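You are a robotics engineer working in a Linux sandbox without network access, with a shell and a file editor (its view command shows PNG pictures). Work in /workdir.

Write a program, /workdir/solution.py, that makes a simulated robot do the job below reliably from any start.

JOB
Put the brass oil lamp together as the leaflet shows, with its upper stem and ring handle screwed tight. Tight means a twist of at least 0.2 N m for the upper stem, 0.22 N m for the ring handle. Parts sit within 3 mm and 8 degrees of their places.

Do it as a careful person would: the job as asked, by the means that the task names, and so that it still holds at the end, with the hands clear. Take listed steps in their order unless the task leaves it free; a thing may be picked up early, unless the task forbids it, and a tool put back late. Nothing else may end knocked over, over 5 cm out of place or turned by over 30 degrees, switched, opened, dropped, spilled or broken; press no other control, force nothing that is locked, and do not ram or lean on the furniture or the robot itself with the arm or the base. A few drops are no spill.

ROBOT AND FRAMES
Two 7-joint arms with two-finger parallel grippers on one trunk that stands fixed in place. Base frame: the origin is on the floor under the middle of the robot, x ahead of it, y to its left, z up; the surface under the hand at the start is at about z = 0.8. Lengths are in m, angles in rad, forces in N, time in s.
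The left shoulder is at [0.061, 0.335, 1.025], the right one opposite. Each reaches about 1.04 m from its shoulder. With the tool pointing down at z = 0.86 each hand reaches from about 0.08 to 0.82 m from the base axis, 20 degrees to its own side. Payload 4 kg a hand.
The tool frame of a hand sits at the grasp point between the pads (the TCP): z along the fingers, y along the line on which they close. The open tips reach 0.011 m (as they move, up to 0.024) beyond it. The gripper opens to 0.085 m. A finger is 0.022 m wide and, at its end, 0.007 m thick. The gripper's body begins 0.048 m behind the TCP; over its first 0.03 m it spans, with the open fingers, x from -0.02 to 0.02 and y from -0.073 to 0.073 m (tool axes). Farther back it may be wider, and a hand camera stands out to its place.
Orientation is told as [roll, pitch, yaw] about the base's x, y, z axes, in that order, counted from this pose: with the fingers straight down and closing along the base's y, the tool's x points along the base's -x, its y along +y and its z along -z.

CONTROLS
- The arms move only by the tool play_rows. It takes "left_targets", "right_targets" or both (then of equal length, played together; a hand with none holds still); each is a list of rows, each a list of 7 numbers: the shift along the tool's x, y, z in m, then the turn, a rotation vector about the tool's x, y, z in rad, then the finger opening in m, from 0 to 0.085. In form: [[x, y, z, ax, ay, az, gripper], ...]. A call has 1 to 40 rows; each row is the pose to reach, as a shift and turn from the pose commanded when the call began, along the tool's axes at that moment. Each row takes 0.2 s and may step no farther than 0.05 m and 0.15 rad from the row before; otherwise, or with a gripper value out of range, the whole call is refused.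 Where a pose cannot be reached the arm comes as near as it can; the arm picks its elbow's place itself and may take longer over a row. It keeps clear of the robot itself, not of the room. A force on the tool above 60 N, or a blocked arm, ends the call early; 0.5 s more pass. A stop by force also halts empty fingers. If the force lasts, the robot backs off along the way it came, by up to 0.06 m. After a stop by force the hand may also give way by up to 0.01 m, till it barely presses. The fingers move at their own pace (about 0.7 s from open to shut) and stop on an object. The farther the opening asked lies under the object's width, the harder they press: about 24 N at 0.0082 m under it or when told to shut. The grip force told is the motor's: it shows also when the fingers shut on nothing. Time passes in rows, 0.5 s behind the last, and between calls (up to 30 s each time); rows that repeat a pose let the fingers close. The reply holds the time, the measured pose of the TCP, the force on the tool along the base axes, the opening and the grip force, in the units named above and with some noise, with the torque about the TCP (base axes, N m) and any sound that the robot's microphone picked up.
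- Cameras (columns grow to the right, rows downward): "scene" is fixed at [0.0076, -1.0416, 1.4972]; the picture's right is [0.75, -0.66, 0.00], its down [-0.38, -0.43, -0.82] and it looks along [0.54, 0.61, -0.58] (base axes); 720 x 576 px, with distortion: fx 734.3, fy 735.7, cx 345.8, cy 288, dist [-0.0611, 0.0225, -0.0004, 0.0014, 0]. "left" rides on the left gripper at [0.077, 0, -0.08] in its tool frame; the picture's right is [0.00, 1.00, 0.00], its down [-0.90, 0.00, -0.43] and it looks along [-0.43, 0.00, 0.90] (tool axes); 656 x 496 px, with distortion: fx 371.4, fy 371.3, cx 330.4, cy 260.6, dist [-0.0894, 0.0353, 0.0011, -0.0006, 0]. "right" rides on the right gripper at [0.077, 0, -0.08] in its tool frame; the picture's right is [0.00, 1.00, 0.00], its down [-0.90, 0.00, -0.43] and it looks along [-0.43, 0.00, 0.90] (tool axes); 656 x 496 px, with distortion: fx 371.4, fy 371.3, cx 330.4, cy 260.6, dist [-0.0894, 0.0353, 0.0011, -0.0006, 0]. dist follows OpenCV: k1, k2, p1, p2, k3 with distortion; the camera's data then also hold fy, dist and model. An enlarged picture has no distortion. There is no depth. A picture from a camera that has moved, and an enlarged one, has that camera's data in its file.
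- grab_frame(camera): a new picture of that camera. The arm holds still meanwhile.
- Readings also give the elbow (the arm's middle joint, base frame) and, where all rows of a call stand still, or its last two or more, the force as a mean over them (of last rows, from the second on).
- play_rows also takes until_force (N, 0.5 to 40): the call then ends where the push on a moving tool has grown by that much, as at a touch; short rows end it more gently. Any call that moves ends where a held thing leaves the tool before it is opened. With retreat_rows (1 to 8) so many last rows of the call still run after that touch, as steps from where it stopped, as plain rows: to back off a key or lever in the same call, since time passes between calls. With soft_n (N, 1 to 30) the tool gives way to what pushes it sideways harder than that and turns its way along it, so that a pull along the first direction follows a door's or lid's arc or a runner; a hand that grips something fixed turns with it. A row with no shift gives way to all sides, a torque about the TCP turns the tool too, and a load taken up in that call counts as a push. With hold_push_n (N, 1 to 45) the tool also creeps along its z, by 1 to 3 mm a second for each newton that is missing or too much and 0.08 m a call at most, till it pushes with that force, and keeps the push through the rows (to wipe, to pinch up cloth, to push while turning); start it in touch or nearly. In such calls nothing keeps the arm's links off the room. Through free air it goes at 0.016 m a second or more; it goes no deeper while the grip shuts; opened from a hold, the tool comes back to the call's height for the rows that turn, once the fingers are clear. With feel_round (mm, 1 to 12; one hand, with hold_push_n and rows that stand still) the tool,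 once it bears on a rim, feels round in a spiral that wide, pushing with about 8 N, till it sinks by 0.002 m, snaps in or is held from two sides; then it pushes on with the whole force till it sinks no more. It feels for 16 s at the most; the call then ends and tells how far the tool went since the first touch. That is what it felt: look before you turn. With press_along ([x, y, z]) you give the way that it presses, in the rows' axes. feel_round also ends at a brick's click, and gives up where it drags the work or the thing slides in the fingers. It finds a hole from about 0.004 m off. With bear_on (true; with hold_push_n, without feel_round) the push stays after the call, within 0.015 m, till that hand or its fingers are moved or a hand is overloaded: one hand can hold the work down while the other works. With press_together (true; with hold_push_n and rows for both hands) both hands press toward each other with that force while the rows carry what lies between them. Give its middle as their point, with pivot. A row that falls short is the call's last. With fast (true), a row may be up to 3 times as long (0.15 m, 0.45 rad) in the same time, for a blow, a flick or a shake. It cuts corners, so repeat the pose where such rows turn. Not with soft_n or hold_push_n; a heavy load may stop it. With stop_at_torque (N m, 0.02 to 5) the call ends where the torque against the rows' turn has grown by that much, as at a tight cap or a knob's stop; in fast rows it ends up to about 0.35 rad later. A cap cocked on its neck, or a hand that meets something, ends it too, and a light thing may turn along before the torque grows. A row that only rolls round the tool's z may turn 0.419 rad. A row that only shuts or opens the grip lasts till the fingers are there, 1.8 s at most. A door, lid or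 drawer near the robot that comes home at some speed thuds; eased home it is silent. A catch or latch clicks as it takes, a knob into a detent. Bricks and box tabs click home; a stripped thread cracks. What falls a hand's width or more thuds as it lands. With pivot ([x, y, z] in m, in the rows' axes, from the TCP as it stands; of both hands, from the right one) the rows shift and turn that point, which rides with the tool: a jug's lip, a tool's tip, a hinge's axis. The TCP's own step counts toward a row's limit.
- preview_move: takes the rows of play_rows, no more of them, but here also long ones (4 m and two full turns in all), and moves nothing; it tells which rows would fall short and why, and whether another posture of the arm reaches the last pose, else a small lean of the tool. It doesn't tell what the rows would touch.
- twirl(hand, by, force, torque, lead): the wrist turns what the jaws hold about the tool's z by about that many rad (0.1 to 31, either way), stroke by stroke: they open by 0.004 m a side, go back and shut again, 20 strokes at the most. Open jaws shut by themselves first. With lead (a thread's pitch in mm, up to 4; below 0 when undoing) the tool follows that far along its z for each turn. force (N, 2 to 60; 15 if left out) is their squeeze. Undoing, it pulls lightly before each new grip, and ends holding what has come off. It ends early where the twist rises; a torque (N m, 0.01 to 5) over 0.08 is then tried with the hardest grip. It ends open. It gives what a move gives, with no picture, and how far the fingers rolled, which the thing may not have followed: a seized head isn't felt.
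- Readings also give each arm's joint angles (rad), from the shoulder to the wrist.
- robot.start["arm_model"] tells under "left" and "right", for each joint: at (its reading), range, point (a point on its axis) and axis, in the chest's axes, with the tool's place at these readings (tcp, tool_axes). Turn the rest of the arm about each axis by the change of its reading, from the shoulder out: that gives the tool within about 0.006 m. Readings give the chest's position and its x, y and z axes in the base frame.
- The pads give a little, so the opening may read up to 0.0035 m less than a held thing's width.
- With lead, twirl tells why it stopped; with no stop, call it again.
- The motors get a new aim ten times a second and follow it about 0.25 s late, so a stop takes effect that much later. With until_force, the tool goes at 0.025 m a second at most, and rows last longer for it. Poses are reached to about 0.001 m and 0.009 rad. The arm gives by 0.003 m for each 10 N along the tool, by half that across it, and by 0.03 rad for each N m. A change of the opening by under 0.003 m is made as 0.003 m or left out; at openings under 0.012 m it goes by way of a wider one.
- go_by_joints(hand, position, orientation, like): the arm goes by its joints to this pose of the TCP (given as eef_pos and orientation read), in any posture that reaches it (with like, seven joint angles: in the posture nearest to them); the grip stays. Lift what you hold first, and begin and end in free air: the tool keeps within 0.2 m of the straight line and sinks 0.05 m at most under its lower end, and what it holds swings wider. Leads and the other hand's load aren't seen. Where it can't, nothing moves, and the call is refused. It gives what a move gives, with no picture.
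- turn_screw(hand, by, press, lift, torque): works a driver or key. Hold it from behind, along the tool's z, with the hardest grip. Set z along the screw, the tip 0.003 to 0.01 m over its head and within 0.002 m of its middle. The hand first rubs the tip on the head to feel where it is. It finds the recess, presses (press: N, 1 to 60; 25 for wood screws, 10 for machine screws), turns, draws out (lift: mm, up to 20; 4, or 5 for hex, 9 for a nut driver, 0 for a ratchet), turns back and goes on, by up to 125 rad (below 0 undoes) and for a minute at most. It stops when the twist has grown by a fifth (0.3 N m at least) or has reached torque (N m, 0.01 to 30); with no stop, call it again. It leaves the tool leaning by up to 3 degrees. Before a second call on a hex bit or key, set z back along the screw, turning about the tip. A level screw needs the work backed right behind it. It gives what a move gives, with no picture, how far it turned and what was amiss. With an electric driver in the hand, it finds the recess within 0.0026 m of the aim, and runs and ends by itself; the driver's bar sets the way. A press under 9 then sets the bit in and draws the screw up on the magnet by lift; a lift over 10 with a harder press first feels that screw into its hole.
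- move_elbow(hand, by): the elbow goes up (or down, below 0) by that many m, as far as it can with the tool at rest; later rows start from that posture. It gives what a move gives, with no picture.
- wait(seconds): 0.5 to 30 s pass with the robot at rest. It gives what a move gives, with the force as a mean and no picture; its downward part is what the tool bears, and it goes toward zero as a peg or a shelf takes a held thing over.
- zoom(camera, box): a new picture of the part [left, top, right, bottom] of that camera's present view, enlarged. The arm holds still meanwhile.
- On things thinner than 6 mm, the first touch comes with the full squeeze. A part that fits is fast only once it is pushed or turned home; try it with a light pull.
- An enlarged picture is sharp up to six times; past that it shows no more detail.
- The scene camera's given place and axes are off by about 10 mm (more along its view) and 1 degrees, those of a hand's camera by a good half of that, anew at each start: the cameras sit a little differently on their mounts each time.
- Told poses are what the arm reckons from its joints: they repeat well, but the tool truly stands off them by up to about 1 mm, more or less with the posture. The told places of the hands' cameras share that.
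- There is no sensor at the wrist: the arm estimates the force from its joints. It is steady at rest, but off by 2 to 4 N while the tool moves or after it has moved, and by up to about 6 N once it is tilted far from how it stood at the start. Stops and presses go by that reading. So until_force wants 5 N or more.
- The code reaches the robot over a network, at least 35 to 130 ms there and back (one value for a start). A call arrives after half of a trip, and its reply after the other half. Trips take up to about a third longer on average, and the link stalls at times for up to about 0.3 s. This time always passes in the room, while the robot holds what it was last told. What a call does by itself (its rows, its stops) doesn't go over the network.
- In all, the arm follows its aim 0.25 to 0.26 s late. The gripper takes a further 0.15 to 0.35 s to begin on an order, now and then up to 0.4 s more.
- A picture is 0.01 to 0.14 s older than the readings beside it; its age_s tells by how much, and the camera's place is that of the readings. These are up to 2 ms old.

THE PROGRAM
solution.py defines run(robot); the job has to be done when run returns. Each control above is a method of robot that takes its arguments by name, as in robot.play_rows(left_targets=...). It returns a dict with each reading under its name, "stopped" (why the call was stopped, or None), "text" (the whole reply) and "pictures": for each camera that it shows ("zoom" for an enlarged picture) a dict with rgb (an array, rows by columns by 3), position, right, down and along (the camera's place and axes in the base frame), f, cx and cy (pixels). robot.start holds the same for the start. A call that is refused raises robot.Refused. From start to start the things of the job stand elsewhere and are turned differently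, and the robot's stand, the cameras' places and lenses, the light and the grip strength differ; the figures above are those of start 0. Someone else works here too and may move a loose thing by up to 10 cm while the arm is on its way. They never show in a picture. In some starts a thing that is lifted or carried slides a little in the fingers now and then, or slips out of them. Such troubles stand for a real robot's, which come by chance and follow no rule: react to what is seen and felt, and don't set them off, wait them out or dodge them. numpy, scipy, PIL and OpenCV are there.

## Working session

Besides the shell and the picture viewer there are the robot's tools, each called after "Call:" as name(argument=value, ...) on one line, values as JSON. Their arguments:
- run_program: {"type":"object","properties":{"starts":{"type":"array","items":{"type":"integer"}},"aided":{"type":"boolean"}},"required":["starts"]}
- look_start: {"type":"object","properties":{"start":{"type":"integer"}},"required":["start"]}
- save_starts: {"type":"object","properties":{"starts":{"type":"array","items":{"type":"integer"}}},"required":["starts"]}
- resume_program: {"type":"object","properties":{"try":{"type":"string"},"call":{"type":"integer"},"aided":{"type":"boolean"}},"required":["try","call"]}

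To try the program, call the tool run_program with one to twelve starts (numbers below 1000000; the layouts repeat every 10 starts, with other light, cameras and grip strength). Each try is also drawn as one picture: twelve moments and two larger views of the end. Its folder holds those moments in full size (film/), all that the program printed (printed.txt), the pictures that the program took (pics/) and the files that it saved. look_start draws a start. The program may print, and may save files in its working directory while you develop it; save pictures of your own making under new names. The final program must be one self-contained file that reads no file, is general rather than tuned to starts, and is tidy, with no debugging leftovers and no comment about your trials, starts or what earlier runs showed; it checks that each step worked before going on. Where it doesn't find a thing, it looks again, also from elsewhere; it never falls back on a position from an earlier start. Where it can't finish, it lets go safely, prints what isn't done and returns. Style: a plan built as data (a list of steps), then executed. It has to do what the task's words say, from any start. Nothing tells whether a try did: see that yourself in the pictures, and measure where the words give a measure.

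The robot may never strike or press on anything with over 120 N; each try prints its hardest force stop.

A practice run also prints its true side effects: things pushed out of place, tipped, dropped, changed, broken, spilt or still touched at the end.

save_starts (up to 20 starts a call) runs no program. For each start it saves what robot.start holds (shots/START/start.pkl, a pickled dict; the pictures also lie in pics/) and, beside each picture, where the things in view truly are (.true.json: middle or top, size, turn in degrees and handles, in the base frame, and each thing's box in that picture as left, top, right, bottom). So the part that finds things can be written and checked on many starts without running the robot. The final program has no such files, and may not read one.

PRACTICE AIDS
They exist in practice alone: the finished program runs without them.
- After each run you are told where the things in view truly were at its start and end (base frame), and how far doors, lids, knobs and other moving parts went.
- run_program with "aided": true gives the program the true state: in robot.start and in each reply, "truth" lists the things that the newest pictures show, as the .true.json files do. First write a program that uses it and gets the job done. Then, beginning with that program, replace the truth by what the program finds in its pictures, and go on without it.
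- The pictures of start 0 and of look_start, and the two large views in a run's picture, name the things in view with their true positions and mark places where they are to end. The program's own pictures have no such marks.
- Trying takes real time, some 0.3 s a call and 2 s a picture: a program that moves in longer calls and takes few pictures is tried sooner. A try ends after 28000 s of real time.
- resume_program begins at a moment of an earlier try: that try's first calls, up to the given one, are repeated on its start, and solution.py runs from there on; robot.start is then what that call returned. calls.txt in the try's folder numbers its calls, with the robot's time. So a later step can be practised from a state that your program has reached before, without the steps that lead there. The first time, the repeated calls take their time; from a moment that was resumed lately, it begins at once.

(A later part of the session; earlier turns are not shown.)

```bash
cd /workdir && cut -c1-260 runs/065_start51/log.txt | grep -v "zoom" | head -120
```

```text
# 489 cpu0 STEP screw the upper stem
# 489 cpu1 screw left 0.55 [ 0.48  0.95 -0.68  0.45  0.56  1.82  0.02] brace 0.93
# 489 cpu2 screw right 0.33 [ 0.38  0.78 -0.39  0.75  0.27  1.65 -0.12] brace 1.09
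490 t824 play_rows r n1 [ 0.  0.  0.  0.  0.  0. 44.]  -> [ 567.4  -93.7 1000.4] F [ 0.  -0.9 -3.2] M [ 0.47 -0.24 -0.55] gap 44.7/0 
491 t825 play_rows r n2 [ 37.69  -0.47 -13.36  -0.03   0.01  -0.04  44.  ]  -> [ 567.3  -93.7 1040.7] F [-3.3 -0.7 -1.5] M [ 0.33 -0.42 -0.83] gap 44.7/0 
492 t830 go_by_joints r {'position': [0.802, -0.224, 1.157]} -> [ 801.6 -224.1 1157.3] F [ 0.3 -0.9 -0.7] M [ 0.25 -0.03 -0.2 ] gap 44.7/0 
493 t835 go_by_joints r {'position': [0.443, -0.114, 1.2]} -> [ 442.6 -113.4 1200.7] F [-0.3 -2.1 -0.5] M [ 0.3  -0.07 -0.14] gap 44.7/0 
494 t837 play_rows r n8 [159.67  -0.03 158.61   0.23  -0.17  -0.06  44.  ]  -> [ 581.1  -33.8 1041.9] F [-2.  -2.1 -1.8] M [ 0.43 -0.43 -0.07] gap 44.7/0 
495 t838 play_rows r n1 [ 0.63  2.12 -1.15 -0.11  0.28 -0.12 44.  ]  -> [ 583.   -35.3 1042.4] F [-2.2 -2.  -1.2] M [ 0.21 -0.59 -0.15] gap 44.7/0 
# 497 cpu2 pick upper stem right [0.77 0.83] [234. 207.] [ 0.38 -0.27 -0.4 ] 0.00
498 t839 play_rows r n1 [-0.07  0.29 -0.24 -0.11  0.17 -0.12 44.  ]  -> [ 583.   -35.6 1043.5] F [-0.1 -1.  -0.3] M [ 0.09 -0.06  0.14] gap 44.7/0 
499 t842 play_rows r n10 [-0.15  0.26 45.86 -0.29 -0.29  0.4  44.  ] {'until_force': 12} -> [583.2 -35.5 997. ] F [-2.3 -1.7  1. ] M [ 0.17 -0.48 -0.05] gap 44.7/0 
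500 t845 play_rows r n8 [  -0.     -0.     -0.     -0.     -0.   -167.58   44.  ]  -> [583.2 -35.7 997.1] F [-1.8 -1.6 -0.1] M [ 0.22 -0.27 -0.03] gap 44.7/0 
501 t846 play_rows r n1 [-0.06  0.19 -0.94  0.    0.    0.   44.  ]  -> [583.2 -35.8 997.9] F [-0.7 -0.9 -0.4] M [ 0.09 -0.11 -0.08] gap 44.7/0 
502 t847 play_rows r n1 [ -0.   -0.   -0.   -0.   -0.  -16.2  44. ]  -> [583.1 -35.3 998.3] F [-0.8 -0.9  0.5] M [ 0.15 -0.11 -0.15] gap 44.7/0 
503 t848 play_rows r n1 [ 0.03 -0.22  0.26  0.    0.    0.   44.  ]  -> [583.2 -35.4 997.3] F [-0.8 -2.3  0.2] M [ 0.23 -0.12 -0.07] gap 44.7/0 
# 503 cpu2 left 5.80
504 t849 play_rows r n1 [0. 0. 0. 0. 0. 0. 0.]  -> [583.3 -35.5 997.2] F [-0.7 -2.6  0.2] M [ 0.29 -0.1  -0.1 ] gap 26.1/31 
505 t855 play_rows r n14 [  0.     0.     0.     0.     0.   312.48   0.  ] {'stop_at_torque': 0.42} -> [583.5 -35.4 996.3] F [-1.3 -1.6 -0.1] M [ 0.12 -0.33 -0.18] gap 25.5/31 
506 t857 play_rows r n1 [ 0.  0.  0.  0.  0.  0. 44.]  -> [583.4 -35.5 997.5] F [-2.  -1.6 -0.2] M [ 0.29 -0.45 -0.09] gap 43.5/0 
    TEXT heard: thud, thud, thud, thud
# 506 cpu2 wring 5.85 0.42 False 5.45 twist -0.09 [582.66 -34.86] 3.26 wound 0.87 25.50 30.6
# 507 cpu2 TRUE foot -76 z886 font -28 z920 holder 82 z946 holder -27 z877 holder 12 z811 holder 68 z48 lid 121 z950 bar -93 z822 stem -32 z1002 handle -39 z822
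508 t862 play_rows r n12 [  -0.     -0.     -0.     -0.     -0.   -266.83   44.  ]  -> [583.  -35.9 998. ] F [ 0.1 -2.  -0.5] M [ 0.18 -0.05 -0.16] gap 43.5/0 
    TEXT heard: thud
509 t862 play_rows r n1 [-0.11  0.44  1.04  0.    0.    0.   44.  ]  -> [583.1 -35.8 997. ] F [ 0.4 -2.5 -0.1] M [ 0.37 -0.15  0.  ] gap 43.5/0 
510 t864 play_rows r n2 [ -0.    -0.    -0.    -0.    -0.   -43.07  44.  ]  -> [583.8 -35.2 996.4] F [-1.1 -1.1 -0.8] M [ 0.15 -0.29  0.  ] gap 43.5/0 
511 t865 play_rows r n1 [ 0.67  0.05 -0.56  0.    0.    0.   44.  ]  -> [583.3 -35.8 997.6] F [-1.8 -0.9 -0.7] M [ 0.18 -0.38 -0.09] gap 43.5/0 
# 511 cpu2 left 5.78
512 t866 play_rows r n1 [0. 0. 0. 0. 0. 0. 0.]  -> [582.9 -35.5 997.5] F [-1.7 -1.1  0.3] M [ 0.34 -0.27 -0.02] gap 25.5/31 
513 t871 play_rows r n14 [  0.     0.     0.     0.     0.   310.76   0.  ] {'stop_at_torque': 0.42} -> [583.4 -35.8 996.6] F [ 1.8 -2.6 -1.3] M [ 0.09 -0.3   0.02] gap 25.5/31 
514 t873 play_rows r n1 [ 0.  0.  0.  0.  0.  0. 44.]  -> [582.7 -35.  997.8] F [-2.4 -1.9  0.6] M [ 0.21 -0.51  0.  ] gap 43.5/0 
# 514 cpu2 wring 5.85 0.42 False 5.43 twist 0.02 [582.66 -34.86] 3.56 wound 1.73 25.50 31.3
# 515 cpu2 TRUE foot -76 z886 font -28 z920 holder 82 z946 holder -27 z877 holder 174 z808 holder 39 z8 lid 121 z950 bar -93 z822 stem 13 z1001 handle -39 z822
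# 515 cpu3 steady (1.09 [-0.18 -0.95 -0.26] -0.97 0.04)
516 t875 play_rows l n1 [ 0.  0.  0.  0.  0.  0. 39.]  -> [ 494.3  178.1 1152.8] F [0.8 1.1 0.9] M [0.26 0.14 0.  ] gap 39.3/0 
517 t878 go_by_joints l {'position': [0.622, 0.076, 0.946]} -> [621.8  76.1 945.3] F [-1.   1.3  0.7] M [ 0.35 -0.18  0.28] gap 39.3/0 
518 t879 play_rows l n1 [-0.51 -0.25 -0.66  0.03  0.12  0.04 39.  ]  -> [622.2  76.8 946.3] F [-0.6  1.8  0.5] M [ 0.33 -0.26  0.19] gap 39.3/0 
# 519 cpu3 pick oil font left [0.6] [478.] [-0.19 -0.67  0.04] 2.99
520 t880 play_rows l n1 [ 0.28 -6.66  0.15 -2.86 -0.   -0.71 39.  ]  -> [615.2  77.8 946. ] F [-0.4  0.9  1.1] M [ 0.51 -0.18  0.22] gap 39.3/0 
521 t882 play_rows l n9 [ 0.14  0.54 44.81 -0.15  0.12  0.06 39.  ] {'until_force': 12} -> [610.5  34.6 933.7] F [-0.7  1.4  0.1] M [ 0.36 -0.23  0.21] gap 39.3/0 
522 t884 play_rows l n1 [0. 0. 0. 0. 0. 0. 0.]  -> [610.5  34.7 933.7] F [-0.4  1.7  0.2] M [ 0.32 -0.25  0.18] gap 17.7/31 
# 522 cpu3 braced 17.70 31.0 [-0.4  1.7  0.2]
523 t887 play_rows r n8 [  -0.     -0.     -0.     -0.     -0.   -180.01   44.  ]  -> [582.9 -35.9 996.9] F [ 1.3 -1.7 -1.1] M [ 0.16  0.04 -0.14] gap 43.5/0 
524 t888 play_rows r n1 [ 0.45  0.22  1.02  0.    0.    0.   44.  ]  -> [582.6 -35.8 996.2] F [-0.4 -2.6 -0.2] M [ 0.33 -0.18 -0.14] gap 43.5/0 
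525 t889 play_rows r n1 [ 0.  0.  0.  0.  0.  0. 23.]  -> [583.4 -35.1 996.5] F [-1.2 -3.5 -0.1] M [ 0.49 -0.31 -0.06] gap 25.5/18 
526 t892 play_rows r n8 [  0.     0.     0.     0.     0.   180.01  23.  ] {'stop_at_torque': 0.25} -> [583.5 -36.  995.8] F [ 2.  -3.7  0.5] M [ 0.18 -0.33  0.01] gap 25.5/18 
527 t893 play_rows r n1 [ 0.  0.  0.  0.  0.  0. 44.]  -> [582.9 -35.  996.6] F [-0.8 -2.1 -0.8] M [ 0.23 -0.16 -0.02] gap 44.1/0 
# 527 cpu3 wring 3.14 0.25 False 3.15 twist 0.03 [582.91 -34.91] 2.76 wound 2.23 25.50 17.7
# 528 cpu3 TRUE foot -76 z886 font -27 z920 holder 84 z946 holder -27 z877 holder 174 z808 holder 39 z8 lid 122 z950 bar -93 z822 stem -167 z1000 handle -39 z822
529 t896 play_rows r n8 [  -0.     -0.     -0.     -0.     -0.   -180.01   44.  ]  -> [583.3 -34.9 996.1] F [-0.8  0.5 -0.7] M [-0.05 -0.28 -0.06] gap 44.1/0 
530 t897 play_rows r n1 [-0.61  0.25  0.85  0.    0.    0.   44.  ]  -> [582.8 -36.2 995. ] F [ 0.2 -1.3  0. ] M [0.12 0.02 0.06] gap 44.1/0 
531 t898 play_rows r n1 [ 0.  0.  0.  0.  0.  0. 23.]  -> [583.1 -35.8 995.5] F [-1.2 -1.5 -0.6] M [ 0.26 -0.13  0.02] gap 25.5/18 
532 t902 play_rows r n8 [  0.     0.     0.     0.     0.   180.01  23.  ] {'stop_at_torque': 0.25} -> [583.4 -35.  994.9] F [ 2.7  1.  -0.5] M [ 0.23 -0.13 -0.15] gap 25.5/17 
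533 t903 play_rows r n1 [ 0.  0.  0.  0.  0.  0. 44.]  -> [583.  -35.6 996.1] F [ 0.4 -1.5 -1. ] M [ 0.23  0.08 -0.11] gap 44.1/0 
# 533 cpu3 wring 3.14 0.25 False 3.14 twist -0.04 [582.71 -34.76] 1.86 wound 2.73 25.50 17.2
# 534 cpu3 TRUE foot -76 z886 font -27 z920 holder 84 z946 holder -27 z877 holder 174 z808 holder 39 z8 lid 122 z950 bar -93 z822 stem 13 z999 handle -39 z822
535 t906 play_rows r n8 [  -0.     -0.     -0.     -0.     -0.   -180.01   44.  ]  -> [583.1 -35.1 995.5] F [-2.  -0.5 -0.3] M [-0.01 -0.3  -0.07] gap 44.1/0 
536 t907 play_rows r n1 [-0.27  0.19  0.88  0.    0.    0.   44.  ]  -> [583.6 -36.  994.8] F [-2.3 -1.8  0.2] M [ 0.23 -0.41 -0.14] gap 44.1/0 
537 t908 play_rows r n1 [ 0.  0.  0.  0.  0.  0. 23.]  -> [583.3 -35.9 994.7] F [-2.2 -1.6  0. ] M [ 0.15 -0.4  -0.15] gap 25.5/17 
538 t913 play_rows r n8 [  0.     0.     0.     0.     0.   180.01  23.  ] {'stop_at_torque': 0.25} -> [583.4 -35.1 994.5] F [-3.   1.7  0.2] M [ 0.36 -0.52 -0.04] gap 25.5/17 
539 t914 play_rows r n1 [ 0.  0.  0.  0.  0.  0. 44.]  -> [583.2 -36.4 994.6] F [-1.3 -1.9 -0.3] M [ 0.1  -0.26  0.06] gap 44.1/0 
# 539 cpu3 wring 3.14 0.25 False 3.14 twist -0.10 [582.81 -34.86] 1.46 wound 3.23 25.50 17.2
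# 540 cpu3 TRUE foot -76 z886 font -27 z920 holder 84 z946 holder -27 z877 holder 174 z808 holder 39 z8 lid 122 z950 bar -93 z822 stem -167 z999 handle -39 z822
541 t918 play_rows r n8 [  -0.     -0.     -0.     -0.     -0.   -180.01   44.  ]  -> [583.4 -36.4 994.9] F [-0.1 -1.4 -1.2] M [ 0.12 -0.1  -0.13] gap 44.1/0 
542 t918 play_rows r n1 [ 0.88 -0.2   0.9   0.    0.    0.   44.  ]  -> [583.8 -35.1 994.2] F [-0.9  0.6 -2.9] M [-0.13 -0.15 -0.05] gap 44.1/0 
543 t920 play_rows r n1 [ 0.  0.  0.  0.  0.  0. 23.]  -> [583.5 -35.  994.2] F [-1.5 -0.1 -3.2] M [-0.02 -0.25 -0.03] gap 25.5/18 
544 t923 play_rows r n8 [  0.     0.     0.     0.     0.   180.01  23.  ] {'stop_at_torque': 0.25} -> [583.6 -35.6 993.7] F [ 0.2 -3.6  0.3] M [ 0.31 -0.13  0.02] gap 25.5/18 
545 t924 play_rows r n1 [ 0.  0.  0.  0.  0.  0. 44.]  -> [583.4 -35.3 993.7] F [-0.3 -3.1  0.4] M [ 0.31 -0.17  0.04] gap 43.5/0 
# 545 cpu3 wring 3.14 0.25 False 3.14 twist -0.02 [583.01 -34.66] 0.66 wound 3.73 25.50 18.5
# 546 cpu3 TRUE foot -76 z886 font -27 z920 holder 84 z946 holder -27 z877 holder 174 z808 holder 39 z8 lid 122 z950 bar -93 z822 stem 13 z998 handle -39 z822
547 t928 play_rows r n8 [  -0.     -0.     -0.     -0.     -0.   -180.01   44.  ]  -> [583.2 -34.9 993.3] F [-1.6 -1.5  0.5] M [ 0.23 -0.33  0.01] gap 44.1/0 
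548 t929 play_rows r n1 [-0.34  0.41 -0.07  0.    0.    0.   44.  ]  -> [583.3 -35.  993.3] F [-1.7 -1.4  0.5] M [ 0.21 -0.35  0.01] gap 44.1/0 
549 t930 play_rows r n1 [ 0.  0.  0.  0.  0.  0. 23.]  -> [583.3 -35.3 993.7] F [-0.6 -2.3 -0.2] M [ 0.24 -0.16 -0.04] gap 25.5/17 
550 t935 play_rows r n8 [  0.     0.     0.     0.     0.   180.01  23.  ] {'stop_at_torque': 0.25} -> [583.5 -35.7 994. ] F [ 0.1 -1.6 -1.2] M [0.43 0.02 0.04] gap 26.4/19 
551 t936 play_rows r n1 [ 0.  0.  0.  0.  0.  0. 44.]  -> [583.6 -36.  993.9] F [-0.3 -1.5 -0.6] M [ 0.33 -0.21 -0.06] gap 43.5/0 
# 551 cpu3 wring 3.14 0.25 False 3.14 twist 0.10 [582.86 -34.86] 0.96 wound 4.23 26.40 18.9
# 552 cpu3 TRUE foot -76 z886 font -26 z920 holder 84 z946 holder -27 z877 holder 174 z808 holder 39 z8 lid 122 z950 bar -93 z822 stem -112 z998 handle -39 z822
553 t938 play_rows r n1 [0. 0. 0. 0. 0. 0. 0.]  -> [583.5 -35.9 994. ] F [-0.7 -1.3 -0.2] M [ 0.23 -0.26 -0.02] gap 26.4/31 
554 t939 play_rows r n20 [ 0.    0.    0.    0.    0.   34.38  0.  ] {'stop_at_torque': 0.25} -> [583.5 -35.9 994. ] F [-0.1 -2.4 -0.6] M [ 0.37 -0.17 -0.18] gap 26.4/31 stopped in row 2 (right hand): the torque grew by the amount asked; the commanded pose is 
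555 t940 play_rows r n1 [ 0.  0.  0.  0.  0.  0. 44.]  -> [583.5 -35.9 994. ] F [-0.1 -2.6 -0.6] M [ 0.45 -0.16 -0.18] gap 44.4/0 
# 555 cpu3 wring 0.60 0.25 True 0.02 twist 0.00 [582.86 -34.86] 0.96 wound 4.24 26.40 31.2
# 556 cpu3 TRUE foot -76 z886 font -26 z920 holder 84 z946 holder -27 z877 holder 174 z808 holder 39 z8 lid 122 z950 bar -93 z822 stem -114 z998 handle -39 z822
557 t942 play_rows r n1 [0. 0. 0. 0. 0. 0. 0.]  -> [583.5 -35.9 994. ] F [ 0.  -2.5 -0.2] M [ 0.44 -0.01 -0.16] gap 26.4/31 
558 t944 play_rows r n20 [ 0.    0.    0.    0.    0.   34.38  0.  ] {'stop_at_torque': 0.42} -> [583.4 -35.9 994. ] F [-1.2 -1.9 -0.9] M [ 0.31 -0.11 -0.02] gap 26.4/31 stopped in row 3 (right hand): the torque grew by the amount asked; the commanded pose is 
559 t945 play_rows r n1 [ 0.  0.  0.  0.  0.  0. 44.]  -> [583.4 -35.9 994. ] F [-1.1 -1.9 -1. ] M [ 0.35 -0.1  -0.07] gap 44.4/0 
# 559 cpu3 wring 0.60 0.42 True 0.05 twist 0.05 [582.86 -34.86] 0.96 wound 4.24 26.40 31.3
# 560 cpu3 TRUE foot -76 z886 font -27 z920 holder 84 z946 holder -27 z877 holder 174 z808 holder 39 z8 lid 122 z950 bar -93 z822 stem -117 z998 handle -39 z822
561 t946 play_rows l n1 [ 0.  0.  0.  0.  0.  0. 39.]  -> [610.5  34.6 933.5] F [-0.5  1.6  0.2] M [ 0.32 -0.25  0.19] gap 38.7/0 
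562 t948 play_rows l n4 [  0.31   1.95 -44.96   0.     0.     0.    39.  ]  -> [618.4  77.8 945.1] F [-0.6  0.5  0.6] M [ 0.42 -0.26  0.08] gap 38.7/0 
563 t949 play_rows r n4 [  0.18  -0.   -45.     0.     0.     0.    44.  ]  -> [ 583.8  -36.1 1038.7] F [-1.2 -2.5 -0.9] M [ 0.31 -0.3  -0.15] gap 44.4/0 
# 565 cpu4 slid [ 0.09  0.24 -0.  ]
# 565 cpu4 check lamp foot [ nan 0.82] [  0. 190.] [-0.1  -0.04 -0.56] [0. 0. 0.]
# 565 cpu4 check oil font [0.6  0.54] [481. 384.] [0.16 0.03 1.03] [0.   0.   1.28]
# 565 cpu4 check wick holder [0.26 0.1 ] [76. 88.] [-0.33  2.07  0.08] [-0.26 -0.4  -1.28]
# 565 cpu4 check wick holder [ nan 0.25] [ 0. 73.] [-1.22 -0.41 -0.59] [ 0.05  0.15 -1.34]
# 565 cpu4 check wick holder [0.66 0.65] [67. 80.] [ 0.31 -0.09 -0.32] [-0.46 -0.19 -1.08]
# 565 cpu4 check wick holder [0.02 0.23] [65. 66.] [ 1.79 -0.94 -0.38] [-0.08 -0.05 -1.3 ]
# 565 cpu4 check upper stem [0.83 0.58] [179. 237.] [-0.04  0.22 -0.28] [0.21 0.07 0.22]
566 t953 go_by_joints l {'position': [0.495, 0.178, 1.153]} -> [ 494.5  178.  1153.2] F [1.6 1.6 0. ] M [ 0.17  0.03 -0.26] gap 38.7/0 
567 t954 play_rows r n1 [ 0.  0.  0.  0.  0.  0. 85.]  -> [ 583.5  -36.1 1038.6] F [-2.1 -2.  -0.8] M [ 0.33 -0.23 -0.09] gap 85.2/0 
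568 t956 go_by_joints r {'position': [0.59, -0.121, 1.053]} -> [ 590.3 -121.1 1053.5] F [-0.9 -1.  -0.9] M [ 0.23 -0.23 -0.26] gap 85.2/0 
569 t958 go_by_joints r {'position': [0.556, -0.161, 1.101]} -> [ 555.9 -161.4 1101.6] F [-1.2 -1.1 -1.2] M [ 0.37 -0.29 -0.27] gap 85.2/0 
571 t964 go_by_joints r {'position': [0.484, -0.131, 1.054]} -> [ 484.2 -130.8 1054.1] F [-0.2 -1.6 -0.5] M [ 0.19 -0.2  -0.05] gap 85.2/0 
572 t969 go_by_joints r {'position': [0.488, -0.058, 1.101]} -> [ 487.4  -58.  1101.7] F [-1.1 -3.9 -0.1] M [ 0.39 -0.15  0.1 ] gap 85.2/0 
574 t973 play_rows r n16 [-67.32 -57.92  31.87  11.91  35.3   91.18  85.  ]  -> [ 533.6 -140.5 1107.4] F [ 1.2 -1.4 -0.9] M [ 0.36  0.01 -0.12] gap 85.2/0 
576 t980 go_by_joints r {'position': [0.495, -0.248, 1.153]} -> [ 494.8 -248.1 1152.2] F [-1.2  0.  -1.3] M [ 0.26 -0.26 -0.56] gap 85.2/0 
577 t981 play_rows l n1 [ 0.  0.  0.  0.  0.  0. 85.]  -> [ 494.7  177.8 1152.8] F [1.2 1.4 0.6] M [ 0.18  0.1  -0.26] gap 85.2/0 
578 t984 play_rows l n5 [-35.44  42.07 122.65   0.1   20.02  -0.17  85.  ]  -> [ 577.7   87.4 1101.1] F [0.5 2.2 0.6] M [-0.21  0.18  0.05] gap 85.2/0 
581 t997 go_by_joints l {'position': [0.533, 0.017, 1.101]} -> [ 533.4   17.3 1101. ] F [-0.1  2.2  0.8] M [-0.18  0.2  -0.08] gap 85.2/0 
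584 t1003 go_by_joints l {'position': [0.567, 0.058, 1.108]} -> [ 566.9   57.5 1107.9] F [-1.8  1.3  1. ] M [-0.01 -0.09 -0.01] gap 85.2/0 
# 586 cpu4 slid [ 0.81 -0.28 -0.  ]
# 586 cpu4 check oil font [0.72 0.58 0.55] [247. 314. 149.] [-0.03 -0.03  0.06] [ 0.   -0.   -0.24]
# 586 cpu4 check wick holder [0.24 0.14 0.25] [78. 68. 75.] [ 0.65  0.17 -0.56] [-0.38 -0.12  0.2 ]
# 586 cpu5 slid [0.02 0.33 0.  ]
# 586 cpu5 check oil font [0.6  0.66 0.35] [320. 214. 146.] [0.02 0.05 0.19] [0.   0.   0.01]
# 586 cpu5 check wick holder [0.22 0.22 0.32] [84. 79. 74.] [-0.27 -0.6  -0.55] [-0.11  0.23  0.02]
# 586 cpu5 slid [ 0.23 -0.47 -0.  ]
# 586 cpu5 check oil font [0.63 0.73 0.46] [284. 129. 188.] [ 0.   -0.06 -0.21] [-0.   -0.   -0.01]
# 586 cpu5 check wick holder [0.19 0.25 0.3 ] [85. 78. 74.] [ 0.05  0.68 -0.43] [ 0.83 -0.08  0.  ]
```

```bash
cd /workdir; cat src/c_parts.py | sed -n 1,184p
```

```text
# ---------------------------------------------------------------- the lamp's parts, in mm, each standing upright

@dataclass(eq=False)
class Kind:
    """A sort of part.

    grips: (width, heading of the closing line in degrees, lowest and highest place that the pads touch).
    turns: how many turns about its axis look alike, 0 for a round part.
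    brass: the heights between which it always shows brass.
    rough_grips: further grips, good enough to shift it but not to mount it.
    """
    name: str
    shape: Shape
    grips: list
    turns: int = 0
    flips: bool = False
    count: int = 1
    brass: tuple = (0, 200)
    rough_grips: tuple = ()

    @property
    def height(self):
        return self.shape.high[2]


def font_lofts():
    lofts = [lathe([(4.3, 0), (14.7, 0), (24.4, 6), (27.5, 15.6), (26.5, 24), (25.1, 40), (21.8, 40), (21.8, 6),
                    (7, 6), (7, 34), (4.3, 34)])]
    for quarter in spin(np.arange(4) * np.pi / 2):
        lofts += [apply(quarter, loft) for loft in (
            tube((24, 0, 14.9), (42.5, 0, 13.2), 4.7), tube((42.5, 0, 13.2), (55.5, 0, 21), 4.7),
            lathe([(0, 21), (5.7, 21), (9, 25.2), (9, 40), (5.2, 40), (5.2, 29), (0, 29)], 20,
                  pose(p=CUP_RADIUS * EX)))]
    return lofts


def bar_lofts():
    lofts = [lathe([(4.3, 0), (10, 0), (10, 14.2), (4.3, 14.2)])]
    for x in (SLOT_RADIUS / MM, -SLOT_RADIUS / MM):
        lofts += [prism(oblong(21.9, 2.8, np.sign(x) * 30.9), 3, 9.2),
                  prism(oblong(5.3, 12.2, x), 0.6, 16, pocket=(oblong(2.35, 8.4, x), 3))]
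    return lofts


def ring_lofts():
    around = np.arange(16) * np.pi / 8
    return [lathe([(4.4, 0), (10.9, 0), (10.9, 11.8), (5.9, 18), (0, 18), (0, 10), (4.4, 10)], 24),
            lathe(np.c_[16 + 3.25 * np.cos(around), 3.25 * np.sin(around)], 32, pose(rot(EX * np.pi / 2), UP * 34.9 * MM))]


def shade_lofts():
    half = [(7.6, 12.1), (23.8, 28.3), (26.7, 49.9), (19.9, 65.5)]
    on_edge = pose(np.array([[0.0, 0, 1], [1, 0, 0], [0, 1, 0]]))
    return [prism(half + [(0, 72.5)] + [(-y, z) for y, z in half[::-1]], -0.95, 0.95, on_edge),
            prism(oblong(7.5, 6.05, 0, 6.05), -1.95, 1.95, on_edge)]


CUP_RADIUS, SLOT_RADIUS = 58 * MM, 58 * MM

FOOT = Kind("lamp foot", Shape(lathe(
    [(0, 0), (64.6, 0), (64.8, 3.8), (64.1, 6.2), (52, 13.1), (23, 20), (15.7, 23.7), (16.1, 26.1), (16.3, 27.7),
     (3.6, 27.7), (3.6, 171), (3, 172), (0, 172)], 48)), [(7.8, 0, 90, 110)])
BALUSTER = Kind("baluster", Shape(lathe(
    [(4.4, 0), (13.8, 0), (14, 3.9), (8.9, 7), (14.4, 14), (14.8, 17.6), (8.9, 31), (12.8, 33.8), (13, 38),
     (4.4, 38)])), [(32.5, 0, 13, 19)])
PAN = Kind("drip pan", Shape(lathe(
    [(4.4, 0), (30, 0), (53.7, 7.6), (54.1, 8.3), (52.8, 8.1), (30, 2), (12.1, 2), (12.1, 15.8), (4.4, 15.8)], 48)),
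    [(24.2, 0, 7, 16)])
BEAD = Kind("brass bead", Shape(lathe([(4.4, 0), (9, 0), (13.2, 5), (13.2, 13), (9, 18), (4.4, 18)])),
            [(27, 0, 6, 12)], flips=True)
FONT = Kind("oil font", Shape(*font_lofts()), [(55.4, 45, 15, 24)], turns=4)
WICK = Kind("wick holder", Shape(lathe(
    [(0, 0), (2.7, 0), (4.55, 2), (4.55, 12), (7.75, 12), (7.75, 25.6), (3.3, 28.3), (3.3, 34), (2, 36.5), (0, 36.5)], 24)),
    [(15.8, 0, 13, 25)], count=4, brass=(0, 28))
LID = Kind("font lid", Shape(lathe([(4.4, 0), (25.8, 0), (26, 2.8), (20.2, 7.7), (10, 10), (10, 20), (4.4, 20)])),
           [(20, 0, 12, 20)])
STEM = Kind("upper stem", Shape(lathe(
    [(4, 0), (12.9, 0), (12.9, 16.1), (6.8, 20), (10.5, 27.7), (6.8, 34.2), (11.9, 37), (11.9, 40), (3.75, 40),
     (3.75, 75), (3, 76), (0, 76), (0, 12), (4, 12)], 24)), [(26.2, 0, 7, 16), (7.6, 0, 48, 62)])
BAR = Kind("shade bar", Shape(*bar_lofts()), [(20, 90, 3, 13)], turns=2)
COLLAR = Kind("fluted collar", Shape(
    lathe([(4.8, 1.6), (9.4, 1.6), (14.4, 4.8), (14.4, 11.2), (13.7, 12), (4.8, 12)], 32, flutes=(8, 0.128)),
    lathe([(4.4, 1), (5.4, 0), (8.9, 0), (8.9, 1.6), (4.4, 1.6)])), [(27, 22.5, 5.5, 11.5), (29, 0, 5.5, 11.5)], turns=8)
RING = Kind("ring handle", Shape(*ring_lofts()), [(22, 90, 3, 11), (22, 0, 2, 10), (6.4, 90, 46, 53)], turns=2,
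            rough_grips=((38.5, 0, 34, 36),))
SHADE = Kind("lamp shade", Shape(*shade_lofts()), [(2, 0, 50, 62)], turns=2, count=2, brass=(13, 74))
KINDS = (FOOT, FONT, PAN, BAR, SHADE, LID, STEM, RING, BALUSTER, BEAD, COLLAR, WICK)


@dataclass(eq=False)
class Thing:
    """One part: its pose, the part that bears it once mounted, whether it has gone astray, and the turns that it was screwed."""
    kind: Kind
    T: np.ndarray
    host: "Thing" = None
    lost: bool = False
    wound: float = 0.0

    @property
    def body(self):
        return self.kind.shape, self.T

    @property
    def middle(self):
        return apply(self.T, self.kind.shape.middle)

    @property
    def corners(self):
        return apply(self.T, self.kind.shape.vertices)


# ---------------------------------------------------------------- the gripper, in its tool frame

CAMERA = pose(rot(rotvec(np.array([[0, -0.9026, -0.4305], [1, 0, 0], [0, -0.4305, 0.9026]]))), (0.077, 0.0, -0.081))
WIDE_OPEN = 0.085


def fingertip(gap):
    """How far beyond the TCP the fingers reach."""
    return np.sqrt(0.05706 ** 2 - (0.0375 - (WIDE_OPEN - gap) / 2) ** 2) - 0.0324


def gripper_boxes(gap):
    """Lower and upper corners of boxes that hold the half of the hand at positive y."""
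    tip, y = fingertip(gap) / MM, gap / 2 / MM
    boxes = [((-6.7, y, tip - 5), (6.7, y + 7.5, tip)),
             ((-11, y, tip - 38), (11, y + 7.5, tip - 3.4)),
             ((-8, y, tip - 38), (8, y + 13.5, tip - 12)),
             ((-14, y + 1, tip - 58), (14, y + 32, tip - 36)),
             ((-20, min(y + 1, 7 + y / 3), -48), (20, y + 22, tip - 42)),
             ((-21, -75, -82), (21, 75, -47)),
             ((-54, -30, -122), (0, 30, -78)),
             ((0, -25, -120), (97, 25, -77)),
             ((0, -50, -165), (93, 50, -130)),
             ((-46, -46, -330), (46, 46, -82))]
    return np.moveaxis(np.array(boxes, np.float32), 1, 0) * MM


@functools.cache
def finger_shape(gap_mm, boxes=4):
    """The fingers, or with more of the boxes the whole hand."""
    low, high = gripper_boxes(gap_mm * MM)[:, :boxes] / MM
    return Shape(*[prism(oblong((b[0] - a[0]) / 2 + 1.5, (b[1] - a[1]) / 2 + 0.7, 0, side * (a[1] + b[1]) / 2), a[2], b[2] + 1.5)
                   for a, b in zip(low, high) for side in (1, -1)])


def open_pads():
    """The two pads of the open hand, with their rounded ends."""
    around = np.linspace(0, np.pi / 2, 6)
    corner = np.c_[5.55 + 5.25 * np.cos(around), 5.35 + 5.25 * np.sin(around)]
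    outline = np.r_[[(10.8, -26.9)], corner, corner[::-1] * (-1, 1), [(-10.8, -26.9)]]
    return Shape(*[prism(outline, y, y + 6.75, pose(rot(EX * np.pi / 2))) for y in (42.8, -49.55)])


def fingers_in(view):
    """The fingers that stand in a hand camera's own picture."""
    return [(finger_shape(round(view.gap / MM)), view.tool)]


def hand_room(tools, gap, points, most=30 * MM):
    """For each tool pose, how far the hand stays from the nearest of these points; below zero if it is inside."""
    low, high = gripper_boxes(gap)
    room = np.full(len(tools), most)
    points = points.astype(np.float32)
    for first in range(0, len(tools), 40):
        T = tools[first:first + 40].astype(np.float32)
        local = (points - T[:, None, :3, 3]) @ T[:, :3, :3]
        local[..., 1] = np.abs(local[..., 1])
        k, n = np.nonzero(((local > low.min(0) - most) & (local < high.max(0) + most)).all(-1))
        out = np.maximum(low - local[k, n, None], local[k, n, None] - high)
        distance = np.sqrt((np.maximum(out, 0) ** 2).sum(-1)) + np.minimum(out.max(-1), 0)
        np.minimum.at(room, first + k, distance.min(-1, initial=most))
    return room


@functools.lru_cache(64)
def hand_corners(gap):
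    """Corners and edge middles of the hand's boxes."""
    low, high = gripper_boxes(gap)
    mix = np.array(list(itertools.product((0, 1), (0, 1), (0, 0.5, 1))))
    half = (low[:, None] + (high - low)[:, None] * mix).reshape(-1, 3)
    return np.concatenate([half, half * (1, -1, 1)])
```

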